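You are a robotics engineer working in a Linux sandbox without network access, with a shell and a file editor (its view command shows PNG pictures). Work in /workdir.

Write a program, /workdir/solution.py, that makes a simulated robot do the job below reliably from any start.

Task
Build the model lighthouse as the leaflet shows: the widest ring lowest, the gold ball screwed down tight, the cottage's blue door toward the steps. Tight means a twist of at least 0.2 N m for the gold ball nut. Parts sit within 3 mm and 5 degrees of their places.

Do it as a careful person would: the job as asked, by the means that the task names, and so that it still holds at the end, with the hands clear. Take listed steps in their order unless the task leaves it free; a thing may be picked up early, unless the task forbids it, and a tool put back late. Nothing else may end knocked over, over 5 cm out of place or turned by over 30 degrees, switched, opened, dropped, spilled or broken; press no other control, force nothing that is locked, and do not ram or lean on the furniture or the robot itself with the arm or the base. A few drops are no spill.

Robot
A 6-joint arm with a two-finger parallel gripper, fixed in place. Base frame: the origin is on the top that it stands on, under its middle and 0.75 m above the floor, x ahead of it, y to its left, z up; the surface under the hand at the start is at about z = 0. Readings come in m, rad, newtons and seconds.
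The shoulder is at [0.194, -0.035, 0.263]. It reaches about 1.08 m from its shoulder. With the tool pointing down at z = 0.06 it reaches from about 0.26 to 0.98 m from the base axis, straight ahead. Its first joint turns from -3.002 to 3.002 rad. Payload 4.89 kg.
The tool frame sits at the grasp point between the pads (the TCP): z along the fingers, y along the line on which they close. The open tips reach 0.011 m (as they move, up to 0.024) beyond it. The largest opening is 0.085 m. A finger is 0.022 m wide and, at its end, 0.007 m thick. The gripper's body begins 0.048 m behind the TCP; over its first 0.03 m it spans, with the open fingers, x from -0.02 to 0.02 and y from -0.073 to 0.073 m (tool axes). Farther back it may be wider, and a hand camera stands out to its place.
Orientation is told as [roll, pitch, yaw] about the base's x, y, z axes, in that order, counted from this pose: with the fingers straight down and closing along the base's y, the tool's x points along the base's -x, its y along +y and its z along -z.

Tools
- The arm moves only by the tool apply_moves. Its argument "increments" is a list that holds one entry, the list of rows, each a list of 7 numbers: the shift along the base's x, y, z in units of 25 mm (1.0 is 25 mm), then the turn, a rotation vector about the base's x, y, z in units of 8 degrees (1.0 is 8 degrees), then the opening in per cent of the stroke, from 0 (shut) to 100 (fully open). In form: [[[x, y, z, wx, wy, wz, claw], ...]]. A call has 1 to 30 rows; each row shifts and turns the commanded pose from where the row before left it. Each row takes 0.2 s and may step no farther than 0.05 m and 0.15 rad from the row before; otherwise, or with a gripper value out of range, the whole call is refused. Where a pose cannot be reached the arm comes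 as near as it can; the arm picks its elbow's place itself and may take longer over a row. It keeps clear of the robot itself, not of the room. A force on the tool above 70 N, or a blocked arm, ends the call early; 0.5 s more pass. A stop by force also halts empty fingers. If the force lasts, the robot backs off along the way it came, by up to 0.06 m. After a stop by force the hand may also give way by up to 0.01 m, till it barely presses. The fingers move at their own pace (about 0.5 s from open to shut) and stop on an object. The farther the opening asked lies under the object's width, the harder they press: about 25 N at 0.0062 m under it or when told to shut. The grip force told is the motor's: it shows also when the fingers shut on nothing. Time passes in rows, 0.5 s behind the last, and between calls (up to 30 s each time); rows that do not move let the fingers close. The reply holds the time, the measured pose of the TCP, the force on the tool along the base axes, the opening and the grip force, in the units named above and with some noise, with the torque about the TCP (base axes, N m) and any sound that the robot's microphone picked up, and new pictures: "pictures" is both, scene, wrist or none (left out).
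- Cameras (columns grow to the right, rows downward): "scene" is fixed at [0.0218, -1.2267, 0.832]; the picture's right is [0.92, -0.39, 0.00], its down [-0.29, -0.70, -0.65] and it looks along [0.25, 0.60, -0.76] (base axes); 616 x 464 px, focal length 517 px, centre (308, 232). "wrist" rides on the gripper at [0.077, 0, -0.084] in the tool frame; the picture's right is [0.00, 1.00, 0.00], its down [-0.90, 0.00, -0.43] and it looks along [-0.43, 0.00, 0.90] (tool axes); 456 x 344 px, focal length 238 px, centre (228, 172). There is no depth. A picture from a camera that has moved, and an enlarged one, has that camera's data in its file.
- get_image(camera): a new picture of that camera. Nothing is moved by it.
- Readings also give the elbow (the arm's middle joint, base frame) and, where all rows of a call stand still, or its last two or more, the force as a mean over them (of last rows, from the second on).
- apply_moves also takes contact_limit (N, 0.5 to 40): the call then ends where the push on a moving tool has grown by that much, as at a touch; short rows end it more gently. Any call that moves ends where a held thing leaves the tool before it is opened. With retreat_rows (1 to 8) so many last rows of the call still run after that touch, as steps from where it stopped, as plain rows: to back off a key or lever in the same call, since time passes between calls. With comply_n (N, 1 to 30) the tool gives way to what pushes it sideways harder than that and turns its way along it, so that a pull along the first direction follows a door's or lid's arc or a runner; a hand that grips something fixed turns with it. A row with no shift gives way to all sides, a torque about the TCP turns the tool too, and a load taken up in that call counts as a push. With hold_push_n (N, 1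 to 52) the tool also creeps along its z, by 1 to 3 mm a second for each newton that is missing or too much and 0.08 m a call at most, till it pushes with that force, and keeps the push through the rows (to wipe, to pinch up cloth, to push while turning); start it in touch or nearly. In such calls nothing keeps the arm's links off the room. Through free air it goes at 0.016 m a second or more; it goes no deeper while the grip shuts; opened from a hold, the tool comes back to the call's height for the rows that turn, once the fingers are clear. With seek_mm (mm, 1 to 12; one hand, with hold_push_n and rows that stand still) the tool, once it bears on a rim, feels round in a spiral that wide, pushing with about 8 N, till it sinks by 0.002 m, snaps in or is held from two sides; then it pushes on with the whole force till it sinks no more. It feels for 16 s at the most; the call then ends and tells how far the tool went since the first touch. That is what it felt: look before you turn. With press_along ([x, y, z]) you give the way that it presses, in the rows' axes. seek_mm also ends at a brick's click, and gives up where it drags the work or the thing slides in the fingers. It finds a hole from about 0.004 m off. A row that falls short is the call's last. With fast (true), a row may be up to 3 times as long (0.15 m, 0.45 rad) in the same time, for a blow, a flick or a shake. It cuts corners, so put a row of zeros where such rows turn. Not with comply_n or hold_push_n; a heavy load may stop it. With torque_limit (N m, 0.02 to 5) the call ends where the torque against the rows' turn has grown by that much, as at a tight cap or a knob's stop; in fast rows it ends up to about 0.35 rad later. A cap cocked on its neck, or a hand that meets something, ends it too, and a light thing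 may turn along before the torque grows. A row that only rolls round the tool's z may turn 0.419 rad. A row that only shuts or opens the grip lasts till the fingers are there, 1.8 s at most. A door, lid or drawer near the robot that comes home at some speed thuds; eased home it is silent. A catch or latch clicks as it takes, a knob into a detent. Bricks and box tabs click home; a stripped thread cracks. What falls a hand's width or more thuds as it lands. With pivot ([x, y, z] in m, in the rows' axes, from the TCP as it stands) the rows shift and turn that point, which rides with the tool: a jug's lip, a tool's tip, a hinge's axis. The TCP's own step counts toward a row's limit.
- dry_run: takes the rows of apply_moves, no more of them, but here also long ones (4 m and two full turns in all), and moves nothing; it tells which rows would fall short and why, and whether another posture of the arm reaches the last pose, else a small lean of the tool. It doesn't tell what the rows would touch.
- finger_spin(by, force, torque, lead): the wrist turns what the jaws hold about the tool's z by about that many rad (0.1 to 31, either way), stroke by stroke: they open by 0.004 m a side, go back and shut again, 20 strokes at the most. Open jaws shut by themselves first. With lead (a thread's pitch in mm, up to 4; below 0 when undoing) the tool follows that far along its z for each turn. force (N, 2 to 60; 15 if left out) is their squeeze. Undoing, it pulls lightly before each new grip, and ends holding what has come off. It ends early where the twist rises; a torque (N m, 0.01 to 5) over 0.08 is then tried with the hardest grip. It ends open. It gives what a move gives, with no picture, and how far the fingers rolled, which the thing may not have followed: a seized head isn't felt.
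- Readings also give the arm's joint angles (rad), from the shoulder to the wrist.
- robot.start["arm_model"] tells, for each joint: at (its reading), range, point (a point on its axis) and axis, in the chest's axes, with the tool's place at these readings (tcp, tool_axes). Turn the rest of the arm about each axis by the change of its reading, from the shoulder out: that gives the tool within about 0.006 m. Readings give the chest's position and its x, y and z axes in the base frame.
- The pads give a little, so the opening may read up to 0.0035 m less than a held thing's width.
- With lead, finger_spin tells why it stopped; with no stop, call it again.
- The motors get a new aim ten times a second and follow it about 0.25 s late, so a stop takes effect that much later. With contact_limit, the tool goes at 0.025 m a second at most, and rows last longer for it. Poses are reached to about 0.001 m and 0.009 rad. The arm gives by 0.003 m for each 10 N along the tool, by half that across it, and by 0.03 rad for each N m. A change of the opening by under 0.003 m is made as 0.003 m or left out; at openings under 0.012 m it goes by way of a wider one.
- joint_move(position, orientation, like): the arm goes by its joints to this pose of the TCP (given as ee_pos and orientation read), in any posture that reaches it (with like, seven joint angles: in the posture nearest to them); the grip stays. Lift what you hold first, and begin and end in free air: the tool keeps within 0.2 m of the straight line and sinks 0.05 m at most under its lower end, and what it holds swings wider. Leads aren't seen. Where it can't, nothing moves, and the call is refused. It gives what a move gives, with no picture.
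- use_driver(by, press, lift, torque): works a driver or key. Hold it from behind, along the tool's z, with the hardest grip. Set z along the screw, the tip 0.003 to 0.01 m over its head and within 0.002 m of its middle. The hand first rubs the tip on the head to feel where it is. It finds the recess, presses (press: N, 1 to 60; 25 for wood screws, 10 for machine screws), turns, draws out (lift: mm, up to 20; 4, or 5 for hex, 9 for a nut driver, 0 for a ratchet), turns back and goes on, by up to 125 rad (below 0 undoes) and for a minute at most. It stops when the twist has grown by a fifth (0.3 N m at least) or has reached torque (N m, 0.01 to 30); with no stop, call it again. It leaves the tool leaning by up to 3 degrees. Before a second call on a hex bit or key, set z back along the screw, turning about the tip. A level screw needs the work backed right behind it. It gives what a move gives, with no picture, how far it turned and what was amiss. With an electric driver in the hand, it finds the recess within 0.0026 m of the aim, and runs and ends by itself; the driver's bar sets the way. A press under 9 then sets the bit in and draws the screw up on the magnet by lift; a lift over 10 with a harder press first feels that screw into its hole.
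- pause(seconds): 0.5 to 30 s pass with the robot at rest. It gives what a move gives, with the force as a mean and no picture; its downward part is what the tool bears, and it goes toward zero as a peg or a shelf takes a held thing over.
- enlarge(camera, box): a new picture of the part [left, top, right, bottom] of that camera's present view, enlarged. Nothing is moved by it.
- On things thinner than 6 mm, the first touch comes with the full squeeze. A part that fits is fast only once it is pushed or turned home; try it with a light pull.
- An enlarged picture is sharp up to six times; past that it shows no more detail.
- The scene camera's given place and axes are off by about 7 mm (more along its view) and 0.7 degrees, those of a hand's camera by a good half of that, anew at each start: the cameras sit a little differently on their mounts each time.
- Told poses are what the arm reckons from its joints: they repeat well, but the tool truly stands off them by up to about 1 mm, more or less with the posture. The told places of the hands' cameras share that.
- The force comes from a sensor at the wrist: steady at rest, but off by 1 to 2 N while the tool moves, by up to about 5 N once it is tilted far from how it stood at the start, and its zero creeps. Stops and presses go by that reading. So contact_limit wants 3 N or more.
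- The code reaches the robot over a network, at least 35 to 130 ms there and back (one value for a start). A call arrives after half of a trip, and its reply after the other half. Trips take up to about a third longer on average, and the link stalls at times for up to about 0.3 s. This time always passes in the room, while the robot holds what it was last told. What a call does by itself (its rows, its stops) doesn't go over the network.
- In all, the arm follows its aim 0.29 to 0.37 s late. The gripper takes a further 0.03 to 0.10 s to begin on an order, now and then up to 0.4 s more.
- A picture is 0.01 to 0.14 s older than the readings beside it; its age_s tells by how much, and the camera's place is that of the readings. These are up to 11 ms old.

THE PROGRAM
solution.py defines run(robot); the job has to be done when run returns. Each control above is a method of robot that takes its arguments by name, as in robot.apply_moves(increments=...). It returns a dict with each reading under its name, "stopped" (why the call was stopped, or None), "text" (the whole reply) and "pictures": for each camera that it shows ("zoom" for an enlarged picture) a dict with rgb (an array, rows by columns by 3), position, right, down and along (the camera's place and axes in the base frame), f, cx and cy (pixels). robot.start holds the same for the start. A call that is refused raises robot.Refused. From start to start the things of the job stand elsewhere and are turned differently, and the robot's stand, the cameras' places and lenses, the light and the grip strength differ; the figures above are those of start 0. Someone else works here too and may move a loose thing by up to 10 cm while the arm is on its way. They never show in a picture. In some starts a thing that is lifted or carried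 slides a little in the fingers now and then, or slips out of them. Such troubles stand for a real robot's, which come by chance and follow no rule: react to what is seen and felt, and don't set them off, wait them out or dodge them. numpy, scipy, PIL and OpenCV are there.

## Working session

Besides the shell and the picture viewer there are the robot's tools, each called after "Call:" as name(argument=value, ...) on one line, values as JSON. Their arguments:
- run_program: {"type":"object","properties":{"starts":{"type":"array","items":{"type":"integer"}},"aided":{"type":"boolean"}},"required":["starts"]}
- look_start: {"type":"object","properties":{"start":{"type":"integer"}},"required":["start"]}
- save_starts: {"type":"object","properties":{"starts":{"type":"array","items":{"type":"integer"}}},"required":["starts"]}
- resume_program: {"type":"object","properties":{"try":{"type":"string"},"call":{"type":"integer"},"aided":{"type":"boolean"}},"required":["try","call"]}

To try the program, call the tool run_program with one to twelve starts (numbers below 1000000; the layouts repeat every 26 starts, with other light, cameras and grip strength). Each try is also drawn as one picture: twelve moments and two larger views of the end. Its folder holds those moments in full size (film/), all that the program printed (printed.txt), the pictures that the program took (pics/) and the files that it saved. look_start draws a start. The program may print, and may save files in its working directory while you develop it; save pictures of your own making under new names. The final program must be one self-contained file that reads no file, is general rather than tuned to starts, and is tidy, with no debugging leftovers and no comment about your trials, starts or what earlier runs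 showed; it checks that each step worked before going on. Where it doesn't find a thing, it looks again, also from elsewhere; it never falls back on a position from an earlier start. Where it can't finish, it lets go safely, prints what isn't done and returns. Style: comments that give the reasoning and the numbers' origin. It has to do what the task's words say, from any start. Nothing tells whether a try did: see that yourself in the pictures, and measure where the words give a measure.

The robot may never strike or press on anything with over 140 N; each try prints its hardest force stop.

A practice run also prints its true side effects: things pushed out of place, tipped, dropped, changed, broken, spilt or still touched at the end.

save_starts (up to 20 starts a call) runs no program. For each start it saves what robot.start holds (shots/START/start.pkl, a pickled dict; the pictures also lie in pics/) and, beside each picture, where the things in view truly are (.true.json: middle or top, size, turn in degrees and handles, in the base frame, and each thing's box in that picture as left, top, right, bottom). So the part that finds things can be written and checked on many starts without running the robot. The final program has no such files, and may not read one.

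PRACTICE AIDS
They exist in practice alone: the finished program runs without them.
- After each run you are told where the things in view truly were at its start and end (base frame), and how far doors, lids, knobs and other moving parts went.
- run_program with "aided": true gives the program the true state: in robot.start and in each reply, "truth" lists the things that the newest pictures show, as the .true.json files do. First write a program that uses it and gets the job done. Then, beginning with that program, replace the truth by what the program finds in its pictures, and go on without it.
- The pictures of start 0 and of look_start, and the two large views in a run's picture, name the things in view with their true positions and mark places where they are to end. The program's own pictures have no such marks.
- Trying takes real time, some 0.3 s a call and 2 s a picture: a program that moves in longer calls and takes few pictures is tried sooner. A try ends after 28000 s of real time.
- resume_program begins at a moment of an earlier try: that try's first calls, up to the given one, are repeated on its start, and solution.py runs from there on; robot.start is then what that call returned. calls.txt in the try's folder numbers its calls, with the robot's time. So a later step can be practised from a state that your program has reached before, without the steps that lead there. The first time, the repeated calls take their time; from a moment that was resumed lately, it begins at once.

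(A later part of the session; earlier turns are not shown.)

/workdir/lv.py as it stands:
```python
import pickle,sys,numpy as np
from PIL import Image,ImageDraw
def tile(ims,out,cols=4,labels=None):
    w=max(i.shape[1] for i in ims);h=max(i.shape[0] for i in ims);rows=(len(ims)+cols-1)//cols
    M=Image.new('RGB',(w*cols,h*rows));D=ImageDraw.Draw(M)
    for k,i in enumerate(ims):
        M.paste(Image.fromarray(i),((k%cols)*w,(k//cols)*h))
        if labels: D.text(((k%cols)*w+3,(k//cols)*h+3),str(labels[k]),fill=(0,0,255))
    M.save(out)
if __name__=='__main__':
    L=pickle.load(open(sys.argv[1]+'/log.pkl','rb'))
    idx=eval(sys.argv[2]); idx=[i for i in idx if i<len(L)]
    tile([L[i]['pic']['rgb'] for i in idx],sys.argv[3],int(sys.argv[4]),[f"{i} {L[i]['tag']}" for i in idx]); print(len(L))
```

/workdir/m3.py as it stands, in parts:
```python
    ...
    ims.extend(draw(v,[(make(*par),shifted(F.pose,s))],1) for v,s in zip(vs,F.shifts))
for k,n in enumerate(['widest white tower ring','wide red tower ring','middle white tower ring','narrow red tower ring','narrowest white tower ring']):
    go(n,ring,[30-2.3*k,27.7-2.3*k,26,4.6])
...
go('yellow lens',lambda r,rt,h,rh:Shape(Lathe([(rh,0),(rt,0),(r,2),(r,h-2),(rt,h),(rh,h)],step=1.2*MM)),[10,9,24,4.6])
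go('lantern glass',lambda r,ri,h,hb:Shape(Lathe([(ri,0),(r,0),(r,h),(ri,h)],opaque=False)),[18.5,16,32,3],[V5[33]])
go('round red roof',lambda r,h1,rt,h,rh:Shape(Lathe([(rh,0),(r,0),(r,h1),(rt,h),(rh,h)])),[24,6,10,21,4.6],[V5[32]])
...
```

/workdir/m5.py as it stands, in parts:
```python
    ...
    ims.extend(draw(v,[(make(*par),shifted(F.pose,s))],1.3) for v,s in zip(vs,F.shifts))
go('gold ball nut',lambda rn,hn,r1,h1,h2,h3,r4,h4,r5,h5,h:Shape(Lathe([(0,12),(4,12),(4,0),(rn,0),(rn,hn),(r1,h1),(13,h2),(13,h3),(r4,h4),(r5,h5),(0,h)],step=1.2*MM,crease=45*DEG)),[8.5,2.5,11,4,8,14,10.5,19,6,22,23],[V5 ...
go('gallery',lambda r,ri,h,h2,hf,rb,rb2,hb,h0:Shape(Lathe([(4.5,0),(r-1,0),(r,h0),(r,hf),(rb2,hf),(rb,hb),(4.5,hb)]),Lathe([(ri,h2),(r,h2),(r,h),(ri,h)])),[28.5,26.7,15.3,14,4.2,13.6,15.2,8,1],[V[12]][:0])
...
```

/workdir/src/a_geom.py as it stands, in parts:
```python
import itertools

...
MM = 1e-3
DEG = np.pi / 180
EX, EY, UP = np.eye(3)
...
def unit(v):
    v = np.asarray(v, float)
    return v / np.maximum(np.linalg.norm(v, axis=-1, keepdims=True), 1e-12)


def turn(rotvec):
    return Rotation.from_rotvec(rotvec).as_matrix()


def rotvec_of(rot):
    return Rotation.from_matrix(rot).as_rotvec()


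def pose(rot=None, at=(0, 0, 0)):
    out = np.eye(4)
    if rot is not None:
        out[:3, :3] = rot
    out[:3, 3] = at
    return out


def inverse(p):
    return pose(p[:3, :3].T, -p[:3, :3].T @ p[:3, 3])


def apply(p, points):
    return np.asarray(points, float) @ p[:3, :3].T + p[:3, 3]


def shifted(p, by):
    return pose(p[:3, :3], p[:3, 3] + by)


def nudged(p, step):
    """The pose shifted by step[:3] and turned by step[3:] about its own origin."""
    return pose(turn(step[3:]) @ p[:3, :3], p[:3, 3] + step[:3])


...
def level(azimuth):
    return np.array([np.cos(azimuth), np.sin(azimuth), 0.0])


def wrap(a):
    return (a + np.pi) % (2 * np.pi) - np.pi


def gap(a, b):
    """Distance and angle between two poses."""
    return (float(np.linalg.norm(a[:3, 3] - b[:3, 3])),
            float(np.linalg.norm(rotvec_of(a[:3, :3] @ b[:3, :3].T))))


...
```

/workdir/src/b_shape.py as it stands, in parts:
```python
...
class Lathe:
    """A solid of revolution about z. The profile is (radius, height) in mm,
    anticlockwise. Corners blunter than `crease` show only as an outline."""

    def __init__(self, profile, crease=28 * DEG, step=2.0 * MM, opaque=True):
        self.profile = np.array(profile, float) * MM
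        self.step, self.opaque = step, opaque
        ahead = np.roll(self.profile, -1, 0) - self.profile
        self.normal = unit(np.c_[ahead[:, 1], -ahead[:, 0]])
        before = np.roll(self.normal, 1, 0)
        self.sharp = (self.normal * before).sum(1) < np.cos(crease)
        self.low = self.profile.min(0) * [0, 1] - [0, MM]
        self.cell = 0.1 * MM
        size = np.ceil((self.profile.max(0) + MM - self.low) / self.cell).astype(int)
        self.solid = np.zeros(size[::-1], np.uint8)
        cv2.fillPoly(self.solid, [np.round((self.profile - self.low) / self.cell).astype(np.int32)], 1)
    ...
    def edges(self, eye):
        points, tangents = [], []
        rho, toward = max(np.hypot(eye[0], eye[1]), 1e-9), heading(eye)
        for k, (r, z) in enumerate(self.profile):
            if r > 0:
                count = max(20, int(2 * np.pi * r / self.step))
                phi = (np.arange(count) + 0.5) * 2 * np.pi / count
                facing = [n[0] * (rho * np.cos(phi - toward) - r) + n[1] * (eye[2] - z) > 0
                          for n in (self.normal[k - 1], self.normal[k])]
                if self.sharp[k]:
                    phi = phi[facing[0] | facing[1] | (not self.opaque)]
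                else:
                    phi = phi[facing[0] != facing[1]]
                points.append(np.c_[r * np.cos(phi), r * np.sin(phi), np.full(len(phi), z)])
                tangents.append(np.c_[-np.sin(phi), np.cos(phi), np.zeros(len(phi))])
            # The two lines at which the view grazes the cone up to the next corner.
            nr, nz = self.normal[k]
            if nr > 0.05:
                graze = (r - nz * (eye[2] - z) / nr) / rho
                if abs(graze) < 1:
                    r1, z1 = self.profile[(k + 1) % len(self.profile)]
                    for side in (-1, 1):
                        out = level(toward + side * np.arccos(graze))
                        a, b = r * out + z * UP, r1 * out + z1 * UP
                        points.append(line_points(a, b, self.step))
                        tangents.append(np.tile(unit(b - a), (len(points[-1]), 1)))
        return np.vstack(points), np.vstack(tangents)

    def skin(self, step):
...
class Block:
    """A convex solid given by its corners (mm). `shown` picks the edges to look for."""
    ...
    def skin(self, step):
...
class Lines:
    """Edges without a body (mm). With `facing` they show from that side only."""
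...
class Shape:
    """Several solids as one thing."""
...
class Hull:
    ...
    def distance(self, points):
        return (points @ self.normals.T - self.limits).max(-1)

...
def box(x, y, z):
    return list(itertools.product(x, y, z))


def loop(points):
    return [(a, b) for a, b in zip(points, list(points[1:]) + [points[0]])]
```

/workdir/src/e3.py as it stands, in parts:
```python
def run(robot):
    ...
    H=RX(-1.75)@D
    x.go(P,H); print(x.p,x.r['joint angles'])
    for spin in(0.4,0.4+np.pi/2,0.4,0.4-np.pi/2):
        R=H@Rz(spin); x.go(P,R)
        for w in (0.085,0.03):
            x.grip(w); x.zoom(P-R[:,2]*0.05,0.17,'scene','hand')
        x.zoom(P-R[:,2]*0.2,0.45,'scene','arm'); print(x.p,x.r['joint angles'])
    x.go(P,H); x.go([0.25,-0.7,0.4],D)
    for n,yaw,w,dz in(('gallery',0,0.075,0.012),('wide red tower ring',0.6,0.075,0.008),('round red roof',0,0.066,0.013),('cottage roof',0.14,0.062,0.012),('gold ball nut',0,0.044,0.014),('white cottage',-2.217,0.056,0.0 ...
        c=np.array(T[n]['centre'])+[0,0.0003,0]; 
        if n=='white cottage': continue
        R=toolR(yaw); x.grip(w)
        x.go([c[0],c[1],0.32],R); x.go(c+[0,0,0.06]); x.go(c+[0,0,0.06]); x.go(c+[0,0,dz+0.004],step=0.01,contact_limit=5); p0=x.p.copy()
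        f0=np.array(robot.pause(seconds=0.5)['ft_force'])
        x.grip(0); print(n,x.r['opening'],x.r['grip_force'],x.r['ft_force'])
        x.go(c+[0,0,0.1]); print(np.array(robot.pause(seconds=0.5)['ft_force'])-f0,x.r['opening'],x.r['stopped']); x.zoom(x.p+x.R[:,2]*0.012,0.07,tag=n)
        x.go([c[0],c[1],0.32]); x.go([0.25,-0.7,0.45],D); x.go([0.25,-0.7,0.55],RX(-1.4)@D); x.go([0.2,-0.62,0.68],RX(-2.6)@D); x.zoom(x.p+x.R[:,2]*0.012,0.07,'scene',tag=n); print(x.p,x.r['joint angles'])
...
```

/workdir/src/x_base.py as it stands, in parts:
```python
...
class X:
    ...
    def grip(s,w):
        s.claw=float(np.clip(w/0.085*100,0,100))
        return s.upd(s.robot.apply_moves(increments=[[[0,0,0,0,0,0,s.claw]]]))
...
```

View /workdir/v/a.png

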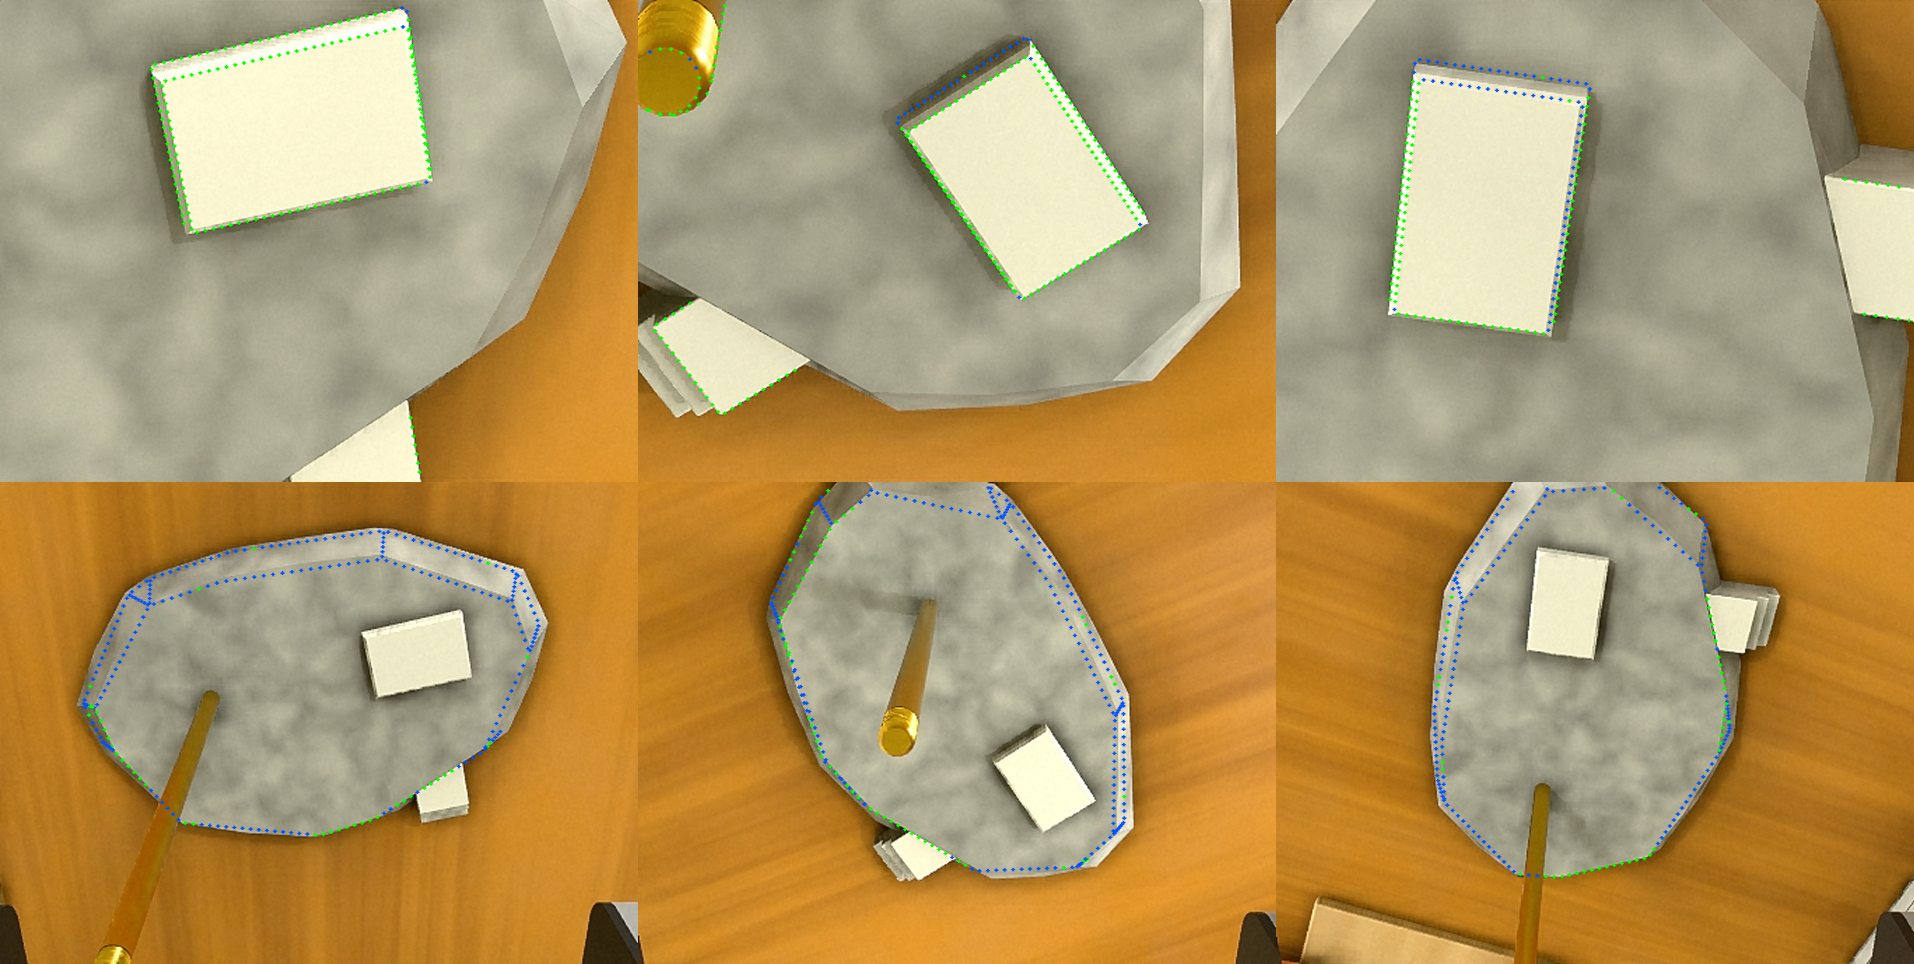

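```bash
cd /workdir; cat > src/c_models.py <<'E'


# ----------------------------------------------------------------------------
# The hand and the kit. Sizes are in mm, measured from close pictures; a part's
# origin is the middle of its underside.
# ----------------------------------------------------------------------------

STROKE = 0.085
CAMERA_AT = np.array([0.077, 0.0, -0.084])
CAMERA_AXES = np.array([[0, 1, 0], unit([-0.90, 0, -0.43]), unit([-0.43, 0, 0.90])]).T
DOWNWARD = np.diag([-1.0, 1.0, -1.0])       # the tool's axes at orientation [0, 0, 0]
PAD_HALF_WIDTH, PAD_LENGTH = 11 * MM, 37.5 * MM


def fingertip(opening):
    """How far the tips reach beyond the TCP: they swing on 57 mm links, 11.5 mm out when open."""
    return np.sqrt(0.057 ** 2 - (opening / 2 - 5.2 * MM) ** 2) - 31.6 * MM


def pointing(azimuth, lean=0.0):
    """The tool's axes with its camera looking toward `azimuth`. Leaning lowers the camera."""
    return turn(azimuth * UP) @ turn(-lean * EY) @ DOWNWARD


class Hand:
    """The gripper and its camera at one opening, in the tool's frame."""

    def __init__(self, opening):
        y, tip = opening / 2 / MM, fingertip(opening) / MM
        fingers, body = [], []
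        for s in (-1, 1):
            pad = (s * y, s * (y + 6.5))
            fingers += [box((-11, 11), pad, (tip - 37.5, tip - 2.5)) + box((-8.5, 8.5), pad, (tip,)),
                        box((-7.5, 7.5), (s * y, s * (y + 13)), (tip - 40, tip - 6))]
            body += [box((-19.5, 19.5), (s * (y + 3), s * (y + 19)), (tip - 37,))
                     + box((-13.5, 13.5), (s * (y + 31),), (tip - 45, tip - 57))
                     + box((-19.5, 19.5), (s * 12, s * 68), (-72, -90))]
        body += [box((-20, 20), (-22, 22), (-48,)) + box((-30, 30), (-41, 41), (-82, -98)),
                 [r * level(a) + z * UP for a in np.arange(12) * np.pi / 6 for r, z in ((39, -92), (46, -200))],
                 box((-54, -31), (-17, 17), (-119, -81)),
                 [(x, s, z) for s in (-13, 13) for x, z in ((69, -90), (87, -81), (97, -104), (76, -114))],
                 [(x, s, z) for s in (-7, 7) for x, z in ((35, -112), (70, -98), (76, -112), (37, -126))]]
        blocks = [Block(corners) for corners in fingers + body]
        self.hulls = [block.hull() for block in blocks]
        # Points 5 mm apart cannot straddle the 8 mm rod. The body keeps 3 mm more room than the fingers.
        skins = [block.skin(5 * MM) for block in blocks]
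        points = np.vstack(skins)
        spare = np.repeat([0] * len(fingers) + [3 * MM] * len(body), [len(skin) for skin in skins])
        keep = np.unique(np.round(points / (5 * MM)), axis=0, return_index=True)[1]
        keep = keep[np.min([hull.distance(points[keep]) for hull in self.hulls], axis=0) > -MM]
        corners = np.vstack([block.corners for block in blocks])
        corner_spare = np.repeat([0] * len(fingers) + [3 * MM] * len(body), [len(b.corners) for b in blocks])
        self.fine = np.c_[np.vstack([points[keep], corners]), np.r_[spare[keep], corner_spare]]
        # For a quick first sifting: the corners, and the middle plane that the rod would cross.
        middle = keep[(np.abs(points[keep, 1]) < 2.5 * MM) & (points[keep, 2] > -0.125)]
        self.rough = np.c_[np.vstack([points[middle], corners]), np.r_[spare[middle], corner_spare]]


@functools.lru_cache(None)
def _hand(millimetres):
    return Hand(millimetres * MM)


def hand(opening):
    return _hand(int(round(min(opening, STROKE) / MM)))


class Grip:
    """Where the tool stands in a part's frame, the part's width there, and how poor the hold is."""

    def __init__(self, tool, width, flaw):
        self.tool, self.width, self.flaw = tool, width, flaw


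def side_grips(width, band, azimuths=(0,), leans=(0, 15, 25, 35, 42, 50, 65, 90, 115, 135)):
    """Grips across a part, whose sides can be held between the two heights of `band` (mm).

    The pads meet the part along an upright line; the more of it they cover (up to 14 mm), and
    the nearer it runs to their middle, the firmer the hold."""
    low, high = np.array(band) * MM
    line = np.linspace(low, high, 40)
    wanted = min(14 * MM, high - low)
    tip, grips = fingertip(width * MM), []
    for lean in np.unique(np.r_[leans, np.negative(leans)]) * DEG:
        rot = pointing(0, lean)
        for across, height in itertools.product((0, -5 * MM, 5 * MM), np.arange(low - 6 * MM, high + 4 * MM, 2 * MM)):
            tool = pose(rot, height * UP - rot @ [across, 0, tip - 9 * MM * np.sin(lean) ** 2])
            x, _, z = apply(inverse(tool), line[:, None] * UP).T
            covered = (high - low) * np.mean((np.abs(x) < PAD_HALF_WIDTH - MM) & (z < tip - 0.5 * MM))
            if covered > 0.5 * wanted:
                flaw = 2 * max(1 - covered / wanted, 0) + 60 * abs(across) + 0.5 * abs(lean)
                grips += [Grip(pose(turn(a * DEG * UP)) @ tool, width * MM, flaw) for a in azimuths]
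    return grips


def end_grips(height):
    """The grip by both ends, which only serves to move a lying part out of a corner."""
    rot = np.c_[EY, UP, EX]
    return [Grip(pose(rot, height * MM / 2 * UP - (fingertip(height * MM) - 6 * MM) * EX), height * MM, 3.0)]


class Kind:
    """One piece of the kit.

    seat: where it belongs in the rock's frame (mm). alike: turns that leave it as it was.
    rests: the directions (own frame) that can point down when it lies on the table, upright first."""

    def __init__(self, name, shape, colour, seat=(0, 0, 0), grips=(), alike=None, rests=(-UP,)):
        self.name, self.shape, self.colour = name, shape, colour
        self.seat = pose(None, np.array(seat) * MM)
        self.grips = sorted(grips, key=lambda grip: grip.flaw)
        self.alike = np.array(ALL_ROUND if alike is None else alike)
        self.round = len(self.alike) >= len(ALL_ROUND)
        self.rests = unit(rests)
        self.height = self.shape.outer[:, 2].max()

    def resting(self, rot, spot, floor=0.0):
        """The pose, turned so, with its middle over the spot and its lowest point on the floor."""
        at = np.r_[spot[:2], 0] - rot @ self.shape.middle
        at[2] = floor - (self.shape.outer @ rot[2]).min()
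        return pose(rot, at)

    def __str__(self):
        return self.name


ALL_ROUND = [pose(turn(a * UP)) for a in np.arange(24) * 15 * DEG]
HALF_ROUND = ALL_ROUND[::12]
BORE = 4.5
ROCK_TOP, ROD_TOP, RING_HEIGHT = 24, 223, 26
DECK = ROCK_TOP + 5 * RING_HEIGHT           # where the gallery stands
PLINTH_AT = (95, -0.6)


def ring_kind(k, name, colour):
    """The tower tapers by 2.3 mm in radius from ring to ring."""
    foot, top = 30.05 - 2.3 * k, 27.45 - 2.3 * k
    shape = Shape(Lathe([(BORE, 0), (foot - 0.7, 0), (foot, 0.8), (top, RING_HEIGHT), (BORE, RING_HEIGHT)]))
    return Kind(name, shape, colour, (0, 0, ROCK_TOP + k * RING_HEIGHT), side_grips(2 * foot - 1, (2, 25)),
                rests=[-UP, (1, 0, 0.1), UP])


def cottage_shape():
    walls = [box((-26, 26), (15, 19), (0, 30)), box((-26, 26), (-19, -15), (0, 30)),
             box((22, 26), (-19, 19), (0, 30)), box((-26, -22), (-19, 19), (0, 30))]
    edges = [side for x, y in ((26, 19), (22, 15)) for z in (0, 30)
             for side in loop([(x, y, z), (-x, y, z), (-x, -y, z), (x, -y, z)])]
    edges += [((x, y, 0), (x, y, 30)) for x in (-26, 26) for y in (-19, 19)]
    return Shape(*[Block(wall, shown=lambda a, b: False) for wall in walls], Lines(edges))


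def glass_shape():
    band = Lathe([(16, 29), (18.9, 29), (18.9, 32), (16, 32)], opaque=False)
    return Shape(Lathe([(16, 0), (18.9, 0), (18.9, 32), (16, 32)], opaque=False), band)


RINGS = [ring_kind(k, name + " ring", name.split()[1]) for k, name in enumerate(
    ["widest white", "wide red", "middle white", "narrow red", "narrowest white"])]
COTTAGE = Kind("cottage", cottage_shape(), "white", (*PLINTH_AT, ROCK_TOP),
               side_grips(38, (2, 29), (0, 180)) + side_grips(52, (2, 29), (90, 270)),
               ALL_ROUND[:1], [-UP, EY, -EY, EX, -EX, UP])
COTTAGE_ROOF = Kind("cottage roof",
                    Shape(Block(box((-29, 29), (-22, 22), (6, 11)) + box((-29, 29), (0,), (25,))),
                          Block(box((-4, 4), (-4, 4), (20, 33))), Block(box((-21, 21), (-14, 14), (0, 6.5)))),
                    "brick", (*PLINTH_AT, ROCK_TOP + 24),
                    side_grips(58, (7, 20), (90,)) + side_grips(44, (6, 11), leans=(0, 15, 25)),
                    HALF_ROUND, [-UP, EX, (0, 0.77, 0.63)])
GALLERY = Kind("gallery",
               Shape(Lathe([(BORE, 0), (27.5, 0), (28.5, 1.2), (28.5, 4.1), (15.2, 4.1), (13.65, 8), (BORE, 8)]),
                     Lathe([(26.7, 13.8), (28.5, 13.8), (28.5, 15.2), (26.7, 15.2)])),
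               "dark", (0, 0, DECK), side_grips(57, (2, 15)), rests=[-UP, EX, UP])
LENS = Kind("lens", Shape(Lathe([(BORE, 0), (9.4, 0), (10.2, 2), (10.2, 22), (9.4, 24), (BORE, 24)], step=1.2 * MM)),
            "yellow", (0, 0, DECK + 8), side_grips(20.4, (2, 23)) + end_grips(24),
            ALL_ROUND + [pose(turn(np.pi * EY), 24 * MM * UP) @ s for s in ALL_ROUND], [-UP, EX])
GLASS = Kind("lantern glass", glass_shape(), "glass", (0, 0, DECK + 4), side_grips(37.8, (2, 31)), rests=[-UP, EX, UP])
ROUND_ROOF = Kind("round roof", Shape(Lathe([(BORE, 0), (23.3, 0), (24, 0.8), (24, 7.8), (9.35, 21), (BORE, 21)])),
                  "red", (0, 0, DECK + 36), side_grips(48, (2, 7.5)), rests=[-UP, (0.67, 0, 0.74), UP])
NUT = Kind("gold ball nut",
           Shape(Lathe([(0, 12), (4, 12), (4, 0), (9, 0), (9, 2.7), (11.2, 3.5), (13, 7.9), (13, 14.5),
                        (11.3, 18.2), (7.7, 21.1), (0, 23)], crease=45 * DEG, step=1.2 * MM)),
           "gold", (0, 0, DECK + 57), side_grips(26, (7, 15.5)) + end_grips(23),
           rests=[(np.sin(a), 0, -np.cos(a)) for a in np.array([0, 60, 87, 116, 148]) * DEG])

# The leaflet's steps 2 to 13; step 1 is the rock, which stands ready.
PARTS = [COTTAGE, COTTAGE_ROOF, *RINGS, GALLERY, LENS, GLASS, ROUND_ROOF, NUT]

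# The rock's origin is under its rod, with x toward the plinth and the steps on the -y side.
ROCK_BODY = Block([(x, y, ROCK_TOP) for x, y in [
    (-52, 7.5), (-13, 46.3), (20, 49), (88, 42.8), (138.8, 12.5), (143.8, -11.3), (117.8, -53.8), (60.6, -78),
    (32.5, -80.6), (-32, -58.4), (-51, -14.4)]] + [(x, y, 0) for x, y in [
        (-66, 4), (-64, -17), (-41, -62), (34, -89), (100, -66), (131, -56), (154.5, -7), (147, 19), (92, 50),
        (24, 56.6), (-15, 53.5), (-27, 49)]], step=5 * MM)
PLINTH = Block([(PLINTH_AT[0] + x, PLINTH_AT[1] + y, z) for x, y, z in
                box((-20.85, 20.85), (-13.75, 13.75), (31.5,)) + box((-21.9, 21.9), (-14.8, 14.8), (ROCK_TOP,))],
               step=1.5 * MM, shown=lambda a, b: abs(a[2] - b[2]) < 0.1)
STEPS = Block(box((82.7, 106.7), (-80.4, -60), (23.7,)) + box((82.7, 106.7), (-93, -60), (0, 8)),
              shown=lambda a, b: False)
TOP_STEP = Lines(loop([(82.7, -70, 23.7), (82.7, -80.4, 23.7), (106.7, -80.4, 23.7), (106.7, -61, 23.7)])[:3])


def rod_from(height):
    """The rod above that height: M8, with a chamfered end 6 mm across."""
    return Lathe([(0, height), (4, height), (4, ROD_TOP - 2.7), (3.03, ROD_TOP), (0, ROD_TOP)],
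                 crease=60 * DEG, step=1.5 * MM if height > DECK else 4 * MM, floor=False)


ROCK = Kind("rock", Shape(ROCK_BODY, PLINTH, STEPS, TOP_STEP, rod_from(ROCK_TOP), grain=6 * MM), "grey",
            alike=ALL_ROUND[:1])
ROCK_MARKS = Shape(PLINTH, TOP_STEP, rod_from(ROCK_TOP), grain=6 * MM)     # its crisp features
ROD_END = Shape(rod_from(ROD_TOP - 25))
ROCK_HULLS = [ROCK_BODY.hull(), PLINTH.hull(), STEPS.hull(), Shape(rod_from(ROCK_TOP)).hull]

BOARD_TOP = 8 * MM
BOARD = Kind("board", Shape(Block(box((-130, 130), (-90, 90), (0, 8)), 6 * MM, lambda a, b: min(a[2], b[2]) > 7),
                            grain=20 * MM), "board", alike=HALF_ROUND)
# The leaflet's origin is the middle of its lower edge; it leans away along x.
LEAFLET_BODY = Block([(x, y, z) for y in (-210, 210) for x, z in ((0, 0), (0, 3), (191, 266), (195, 266), (195, 0))],
                     8 * MM, lambda a, b: all(p[0] < 192 and p[2] > 1 for p in (a, b)))
LEAFLET = Kind("leaflet", Shape(LEAFLET_BODY, grain=40 * MM), "print", alike=ALL_ROUND[:1])
E
cat > src/e_arm.py <<'E'


# ----------------------------------------------------------------------------
# The arm. Link lengths and ranges are those of robot.start["arm_model"].
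# ----------------------------------------------------------------------------

SHOULDER = np.array([0.06, 0.0, 0.2628])    # on the first joint's axis
UPPER_ARM, FOREARM, SIDEWAYS, WRIST, TOOL = 0.425, 0.392, 0.134, 0.1, 0.242
# A little inside the joints' ranges, and clear of the stretched elbow and the folded wrist.
JOINT_LOW = np.array([-2.9, -1.6, 0.25, -1.1, 0.45, -2.97])
JOINT_HIGH = np.array([2.9, 1.9, 2.75, 4.7, 2.7, 2.97])


def joints_for(tools):
    """The six joint angles, elbow up, for one pose or many; NaN where it is out of reach."""
    x, z = tools[..., :3, 0], tools[..., :3, 2]
    centre = tools[..., :3, 3] - TOOL * z - SHOULDER
    with np.errstate(invalid="ignore"):
        pan = (np.arctan2(centre[..., 1], centre[..., 0])
               - np.arcsin(SIDEWAYS / np.hypot(centre[..., 0], centre[..., 1])))
        out = np.stack([np.cos(pan), np.sin(pan), 0 * pan], -1)
        side = np.cross(UP, out)
        link = unit(np.cross(z, side))
        reach, rise = ((centre - WRIST * link) * out).sum(-1), (centre - WRIST * link)[..., 2]
        elbow = np.arccos((reach ** 2 + rise ** 2 - UPPER_ARM ** 2 - FOREARM ** 2) / (2 * UPPER_ARM * FOREARM))
    lift = np.arctan2(reach, rise) - np.arctan2(FOREARM * np.sin(elbow), UPPER_ARM + FOREARM * np.cos(elbow))
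    bend = lift + elbow + wrap(np.pi / 2 - np.arctan2((link * out).sum(-1), link[..., 2]))
    twist = np.arccos(np.clip((z * side).sum(-1), -1, 1))
    roll = np.arctan2((np.cross(-link, x) * z).sum(-1), -(link * x).sum(-1))
    return np.stack([pan, lift, elbow, bend, twist, roll], -1)


def within_range(joints):
    return ((joints >= JOINT_LOW) & (joints <= JOINT_HIGH)).all(-1)


def skeleton(joints):
    """The tool's pose, and balls (x, y, z, radius) that fill the arm's links."""
    pan, lift, elbow, bend, twist, roll = joints
    out, side = level(pan), level(pan + np.pi / 2)
    upper, fore, link = (np.sin(a) * out + np.cos(a) * UP
                         for a in (lift, lift + elbow, lift + elbow - bend + np.pi / 2))
    z = np.cos(twist) * side + np.sin(twist) * np.cross(side, link)
    x = -np.cos(roll) * link - np.sin(roll) * np.cross(z, link)
    knee = SHOULDER + UPPER_ARM * upper
    end = knee + FOREARM * fore
    centre = end + SIDEWAYS * side + WRIST * link
    links = [(SHOULDER + 0.5 * UPPER_ARM * upper + 0.138 * side, knee + 0.138 * side, 0.065),
             (knee, end, 0.05), (end - 0.02 * side, end + SIDEWAYS * side, 0.048),
             (centre - (WRIST + 0.025) * link, centre, 0.048), (centre - 0.025 * z, centre + 0.05 * z, 0.048)]
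    balls = [np.c_[np.linspace(a, b, n), np.full(n, radius)] for a, b, radius in links
             for n in [int(np.linalg.norm(b - a) / 0.03) + 2]]
    return pose(np.c_[x, np.cross(z, x), z], centre + TOOL * z), np.vstack(balls)


def effort(a, b):
    """How many rows the step between two poses needs: a row may go 0.05 m and 0.15 rad."""
    far, turned = gap(a, b)
    return max(far / 0.046, turned / 0.138)


def joint_path(start, goal):
    """Poses a row apart along which the joints turn evenly, with a gentle start and end."""
    first, last = joints_for(start), joints_for(goal)
    shares = np.linspace(0, 1, 21)
    poses = [skeleton(first + s * (last - first))[0] for s in shares]
    done = np.r_[0, np.cumsum([effort(a, b) for a, b in zip(poses, poses[1:])])] + 1e-9 * shares
    speeds = np.r_[0.5, np.ones(max(int(np.ceil(done[-1])) - 1, 0)), 0.5]
    marks = np.interp(np.cumsum(speeds) / speeds.sum() * done[-1], done, shares)
    return [skeleton(first + s * (last - first))[0] for s in marks]


class Arm:
    """The robot's controls, in terms of tool poses."""

    def __init__(self, robot):
        self.robot = robot
        self.read(robot.start)
        self.asked_opening = self.opening

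    def read(self, reply):
        rot = Rotation.from_euler("xyz", reply["orientation"]).as_matrix() @ DOWNWARD
        self.tool, self.opening, self.reply = pose(rot, reply["ee_pos"]), reply["opening"], reply
        return reply["stopped"]

    def _row(self, a, b):
        return [*((b[:3, 3] - a[:3, 3]) / 0.025), *(rotvec_of(b[:3, :3] @ a[:3, :3].T) / (8 * DEG)),
                float(np.clip(100 * self.asked_opening / STROKE, 0, 100))]

    def follow(self, poses, rest=2, **options):
        """Go through these poses and stand still for `rest` rows. Returns why it stopped, if it did."""
        poses = [self.tool, *poses]
        poses += poses[-1:] * rest
        rows = [list(map(float, self._row(a, b))) for a, b in zip(poses, poses[1:])]
        for k in range(0, len(rows), 30):
            stopped = self.read(self.robot.apply_moves(increments=[rows[k:k + 30]], **options))
            if stopped:
                return stopped
        return None

    def line(self, goal, speed=0.1, **options):
        """A straight move at that speed (m/s); a row lasts 0.2 s."""
        step = np.r_[goal[:3, 3] - self.tool[:3, 3], rotvec_of(goal[:3, :3] @ self.tool[:3, :3].T)]
        count = int(max(np.linalg.norm(step[:3]) / (0.2 * speed), effort(self.tool, goal))) + 1
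        return self.follow([nudged(self.tool, step * k / count) for k in range(1, count + 1)], **options)

    def settle(self, goal):
        """Take out the millimetre or so by which a move misses, as far as the readings show it."""
        for _ in range(3):
            far, turned = gap(self.tool, goal)
            if far < 0.25 * MM and turned < 0.25 * DEG:
                break
            self.line(goal)

    def open_to(self, opening):
        self.asked_opening = min(opening, STROKE)
        return self.follow([self.tool], rest=0)
E
cat > src/f_world.py <<'E'


# ----------------------------------------------------------------------------
# What stands where, and which poses and ways are clear
# ----------------------------------------------------------------------------

class Mishap(Exception):
    """A step went wrong; it may be tried again after a new look."""


class World:
    AMPLE = 0.03        # clearances are only told up to this

    def __init__(self):
        self.rock = None
        self.loose = {}             # kind -> pose on the table
        self.built = []             # kinds that sit on the rock
        self.boards = []
        self.leaflet = None
        self.strange = None         # distance from things that are not of the kit
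        self.held = None            # (kind, its pose in the tool's frame)

    def seat(self, kind):
        return self.rock @ kind.seat

    def hulls(self, without=()):
        out = [BOARD.shape.hull.at(where) for where in self.boards if BOARD not in without]
        out += [kind.shape.hull.at(where) for kind, where in self.loose.items() if kind not in without]
        out += [kind.shape.hull.at(self.seat(kind)) for kind in self.built if kind not in without]
        if self.rock is not None and ROCK not in without:
            out += [hull.at(self.rock) for hull in ROCK_HULLS]
        if self.leaflet is not None and LEAFLET not in without:
            out.append(LEAFLET_BODY.hull().at(self.leaflet))
        return out

    def room_at(self, balls, hulls):
        """The free room round each ball (x, y, z, radius)."""
        points, radius = balls[:, :3], balls[:, 3]
        room = np.minimum(points[:, 2], self.AMPLE + radius)
        if self.strange:
            room = np.minimum(room, self.strange(points))
        for hull in hulls:
            near = ((points - hull.middle) ** 2).sum(1) < (hull.radius + self.AMPLE + radius) ** 2
            if near.any():
                room[near] = np.minimum(room[near], hull.distance(points[near]))
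        return room - radius

    def rough_room(self, tools, opening, hulls):
        """An upper bound of the hand's clearance at many poses at once."""
        rough = hand(opening).rough
        points = rough[:, :3] @ tools[:, :3, :3].transpose(0, 2, 1) + tools[:, None, :3, 3]
        balls = np.c_[points.reshape(-1, 3), np.tile(rough[:, 3], len(tools))]
        return self.room_at(balls, hulls).reshape(len(tools), -1).min(1)

    def room(self, tool, opening, hulls, laden=False):
        """The clearance of hand and arm (the arm with 10 mm to spare), and of the load if asked."""
        joints = joints_for(tool)
        if np.isnan(joints).any():
            return -1.0
        fine = hand(opening).fine
        balls = [np.c_[apply(tool, fine[:, :3]), fine[:, 3]], skeleton(joints)[1] + [0, 0, 0, 10 * MM]]
        if laden and self.held:
            kind, inside = self.held
            balls.append(np.c_[apply(tool @ inside, kind.shape.skin), np.zeros(len(kind.shape.skin))])
        return float(self.room_at(np.vstack(balls), hulls).min())

    @staticmethod
    def raised(tool, height):
        """The pose lifted to that height, and drawn in toward the base if the arm needs it."""
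        inward = unit((SHOULDER - tool[:3, 3]) * [1, 1, 0])
        for pull in np.arange(0, 0.3, 0.03):
            out = shifted(tool, max(height - tool[2, 3], 0) * UP + pull * inward)
            if within_range(joints_for(out)):
                return out
        return tool

    def route(self, start, goal, opening):
        """Poses from start to goal that keep 15 mm clear, or less where the two ends do."""
        hulls = self.hulls()
        ends = [(end[:3, 3], self.room(end, opening, hulls, True) - 1.5 * MM) for end in (start, goal)]

        def clear(tool):
            needed = min(15 * MM, *(room + 0.1 * np.linalg.norm(tool[:3, 3] - at) for at, room in ends))
            return self.room(tool, opening, hulls, True) >= needed

        legs = {}

        def leg(a, b):
            key = a.tobytes() + b.tobytes()
            if key not in legs:
                path = joint_path(a, b) if effort(a, b) > 1e-3 else []
                halves = [skeleton((joints_for(p) + joints_for(q)) / 2)[0] for p, q in zip([a] + path, path)]
                legs[key] = path if all(map(clear, path + halves)) else None
            return legs[key]

        ways = [[]]
        for height in (max(start[2, 3], goal[2, 3]), 0.16, 0.3, 0.38, 0.48):
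            up, over = self.raised(start, height), self.raised(goal, height)
            ways += [[up], [over], [up, over]]
        for way in ways:
            stops = [start, *way, goal]
            if all(leg(a, b) is not None for a, b in zip(stops, stops[1:])):
                # A still row at each stop keeps the lagging arm from cutting the corner.
                paths = [leg(a, b) for a, b in zip(stops, stops[1:])]
                return [tool for path in paths for tool in path + path[-1:]]
        return None
E
python3 - <<'E'
s=open('/workdir/src/b_shape.py').read()
s=s.replace('''anticlockwise. Corners blunter than `crease` show only as an outline."""

    def __init__(self, profile, crease=28 * DEG, step=2.0 * MM, opaque=True):
        self.profile = np.array(profile, float) * MM
        self.step, self.opaque = step, opaque''','''anticlockwise. Corners blunter than `crease` show only as an outline.
    Without `floor` its lower end is a mere cut, with no edge."""

    def __init__(self, profile, crease=28 * DEG, step=2.0 * MM, opaque=True, floor=True):
        self.profile = np.array(profile, float) * MM
        self.step, self.opaque, self.floor = step, opaque, floor''')
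s=s.replace("            if r > 0:\n","            if r > 0 and (self.floor or z > self.profile[0, 1]):\n")
open('/workdir/src/b_shape.py','w').write(s)
s=open('/workdir/src/a_geom.py').read()
s=s.replace('import itertools','import functools\nimport itertools')
open('/workdir/src/a_geom.py','w').write(s)
E
cat > load.py <<'E'
import glob,pickle,time,sys,json
for _f in sorted(glob.glob('/workdir/src/[a-w]_*.py')): exec(compile(open(_f).read(),_f,'exec'))
from lv import tile
E
cat > t1.py <<'E'
import time; t0=time.time()
exec(open('load.py').read()); print('load',time.time()-t0)
for k in PARTS: print(k,len(k.grips),len(k.shape.skin),len(k.shape.outer))
t0=time.time(); h=hand(0.06); print(time.time()-t0,len(h.fine),len(h.rough))
L=pickle.load(open('runs/005_start2/log.pkl','rb'))
for l in L[::4]:
    T=pose(l['R'],l['p']); q=joints_for(T); print(np.round(q-np.array(l['r']['joint angles'])[[0,1,3,4,5,6]],3), np.round(gap(skeleton(q)[0],T),6))
print(pointing(0,0.6))
E
python3 t1.py
```

```text
load 0.7945122718811035
cottage 3404 2028 8
cottage roof 526 1677 18
widest white ring 727 1169 645
wide red ring 727 1069 594
middle white ring 727 928 533
narrow red ring 727 793 483
narrowest white ring 727 700 434
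gallery 454 948 175
lens 677 308 80
lantern glass 910 936 78
round roof 359 672 394
gold ball nut 410 339 256
0.04669189453125 3630 217
[-0.     0.001 -0.002 -0.004  0.001 -0.002] [0. 0.]
[ 0.    -0.     0.002  0.    -0.     0.001] [0. 0.]
[-0.001  0.001 -0.001 -0.002  0.    -0.001] [0. 0.]
[-0.001  0.001 -0.001 -0.002  0.    -0.001] [0. 0.]
[ 0.     0.    -0.001 -0.001 -0.    -0.002] [0. 0.]
[ 0.     0.001  0.    -0.001 -0.    -0.001] [0. 0.]
[ 0.    -0.001  0.001  0.001  0.     0.001] [0. 0.]
[ 0.001 -0.001 -0.     0.002  0.001  0.   ] [0. 0.]
[ 0.    -0.001  0.001  0.    -0.    -0.001] [0. 0.]
[-0.    -0.001  0.    -0.001  0.     0.001] [0. 0.]
[[-0.82533561  0.          0.56464247]
 [ 0.          1.          0.        ]
 [-0.56464247  0.         -0.82533561]]
```

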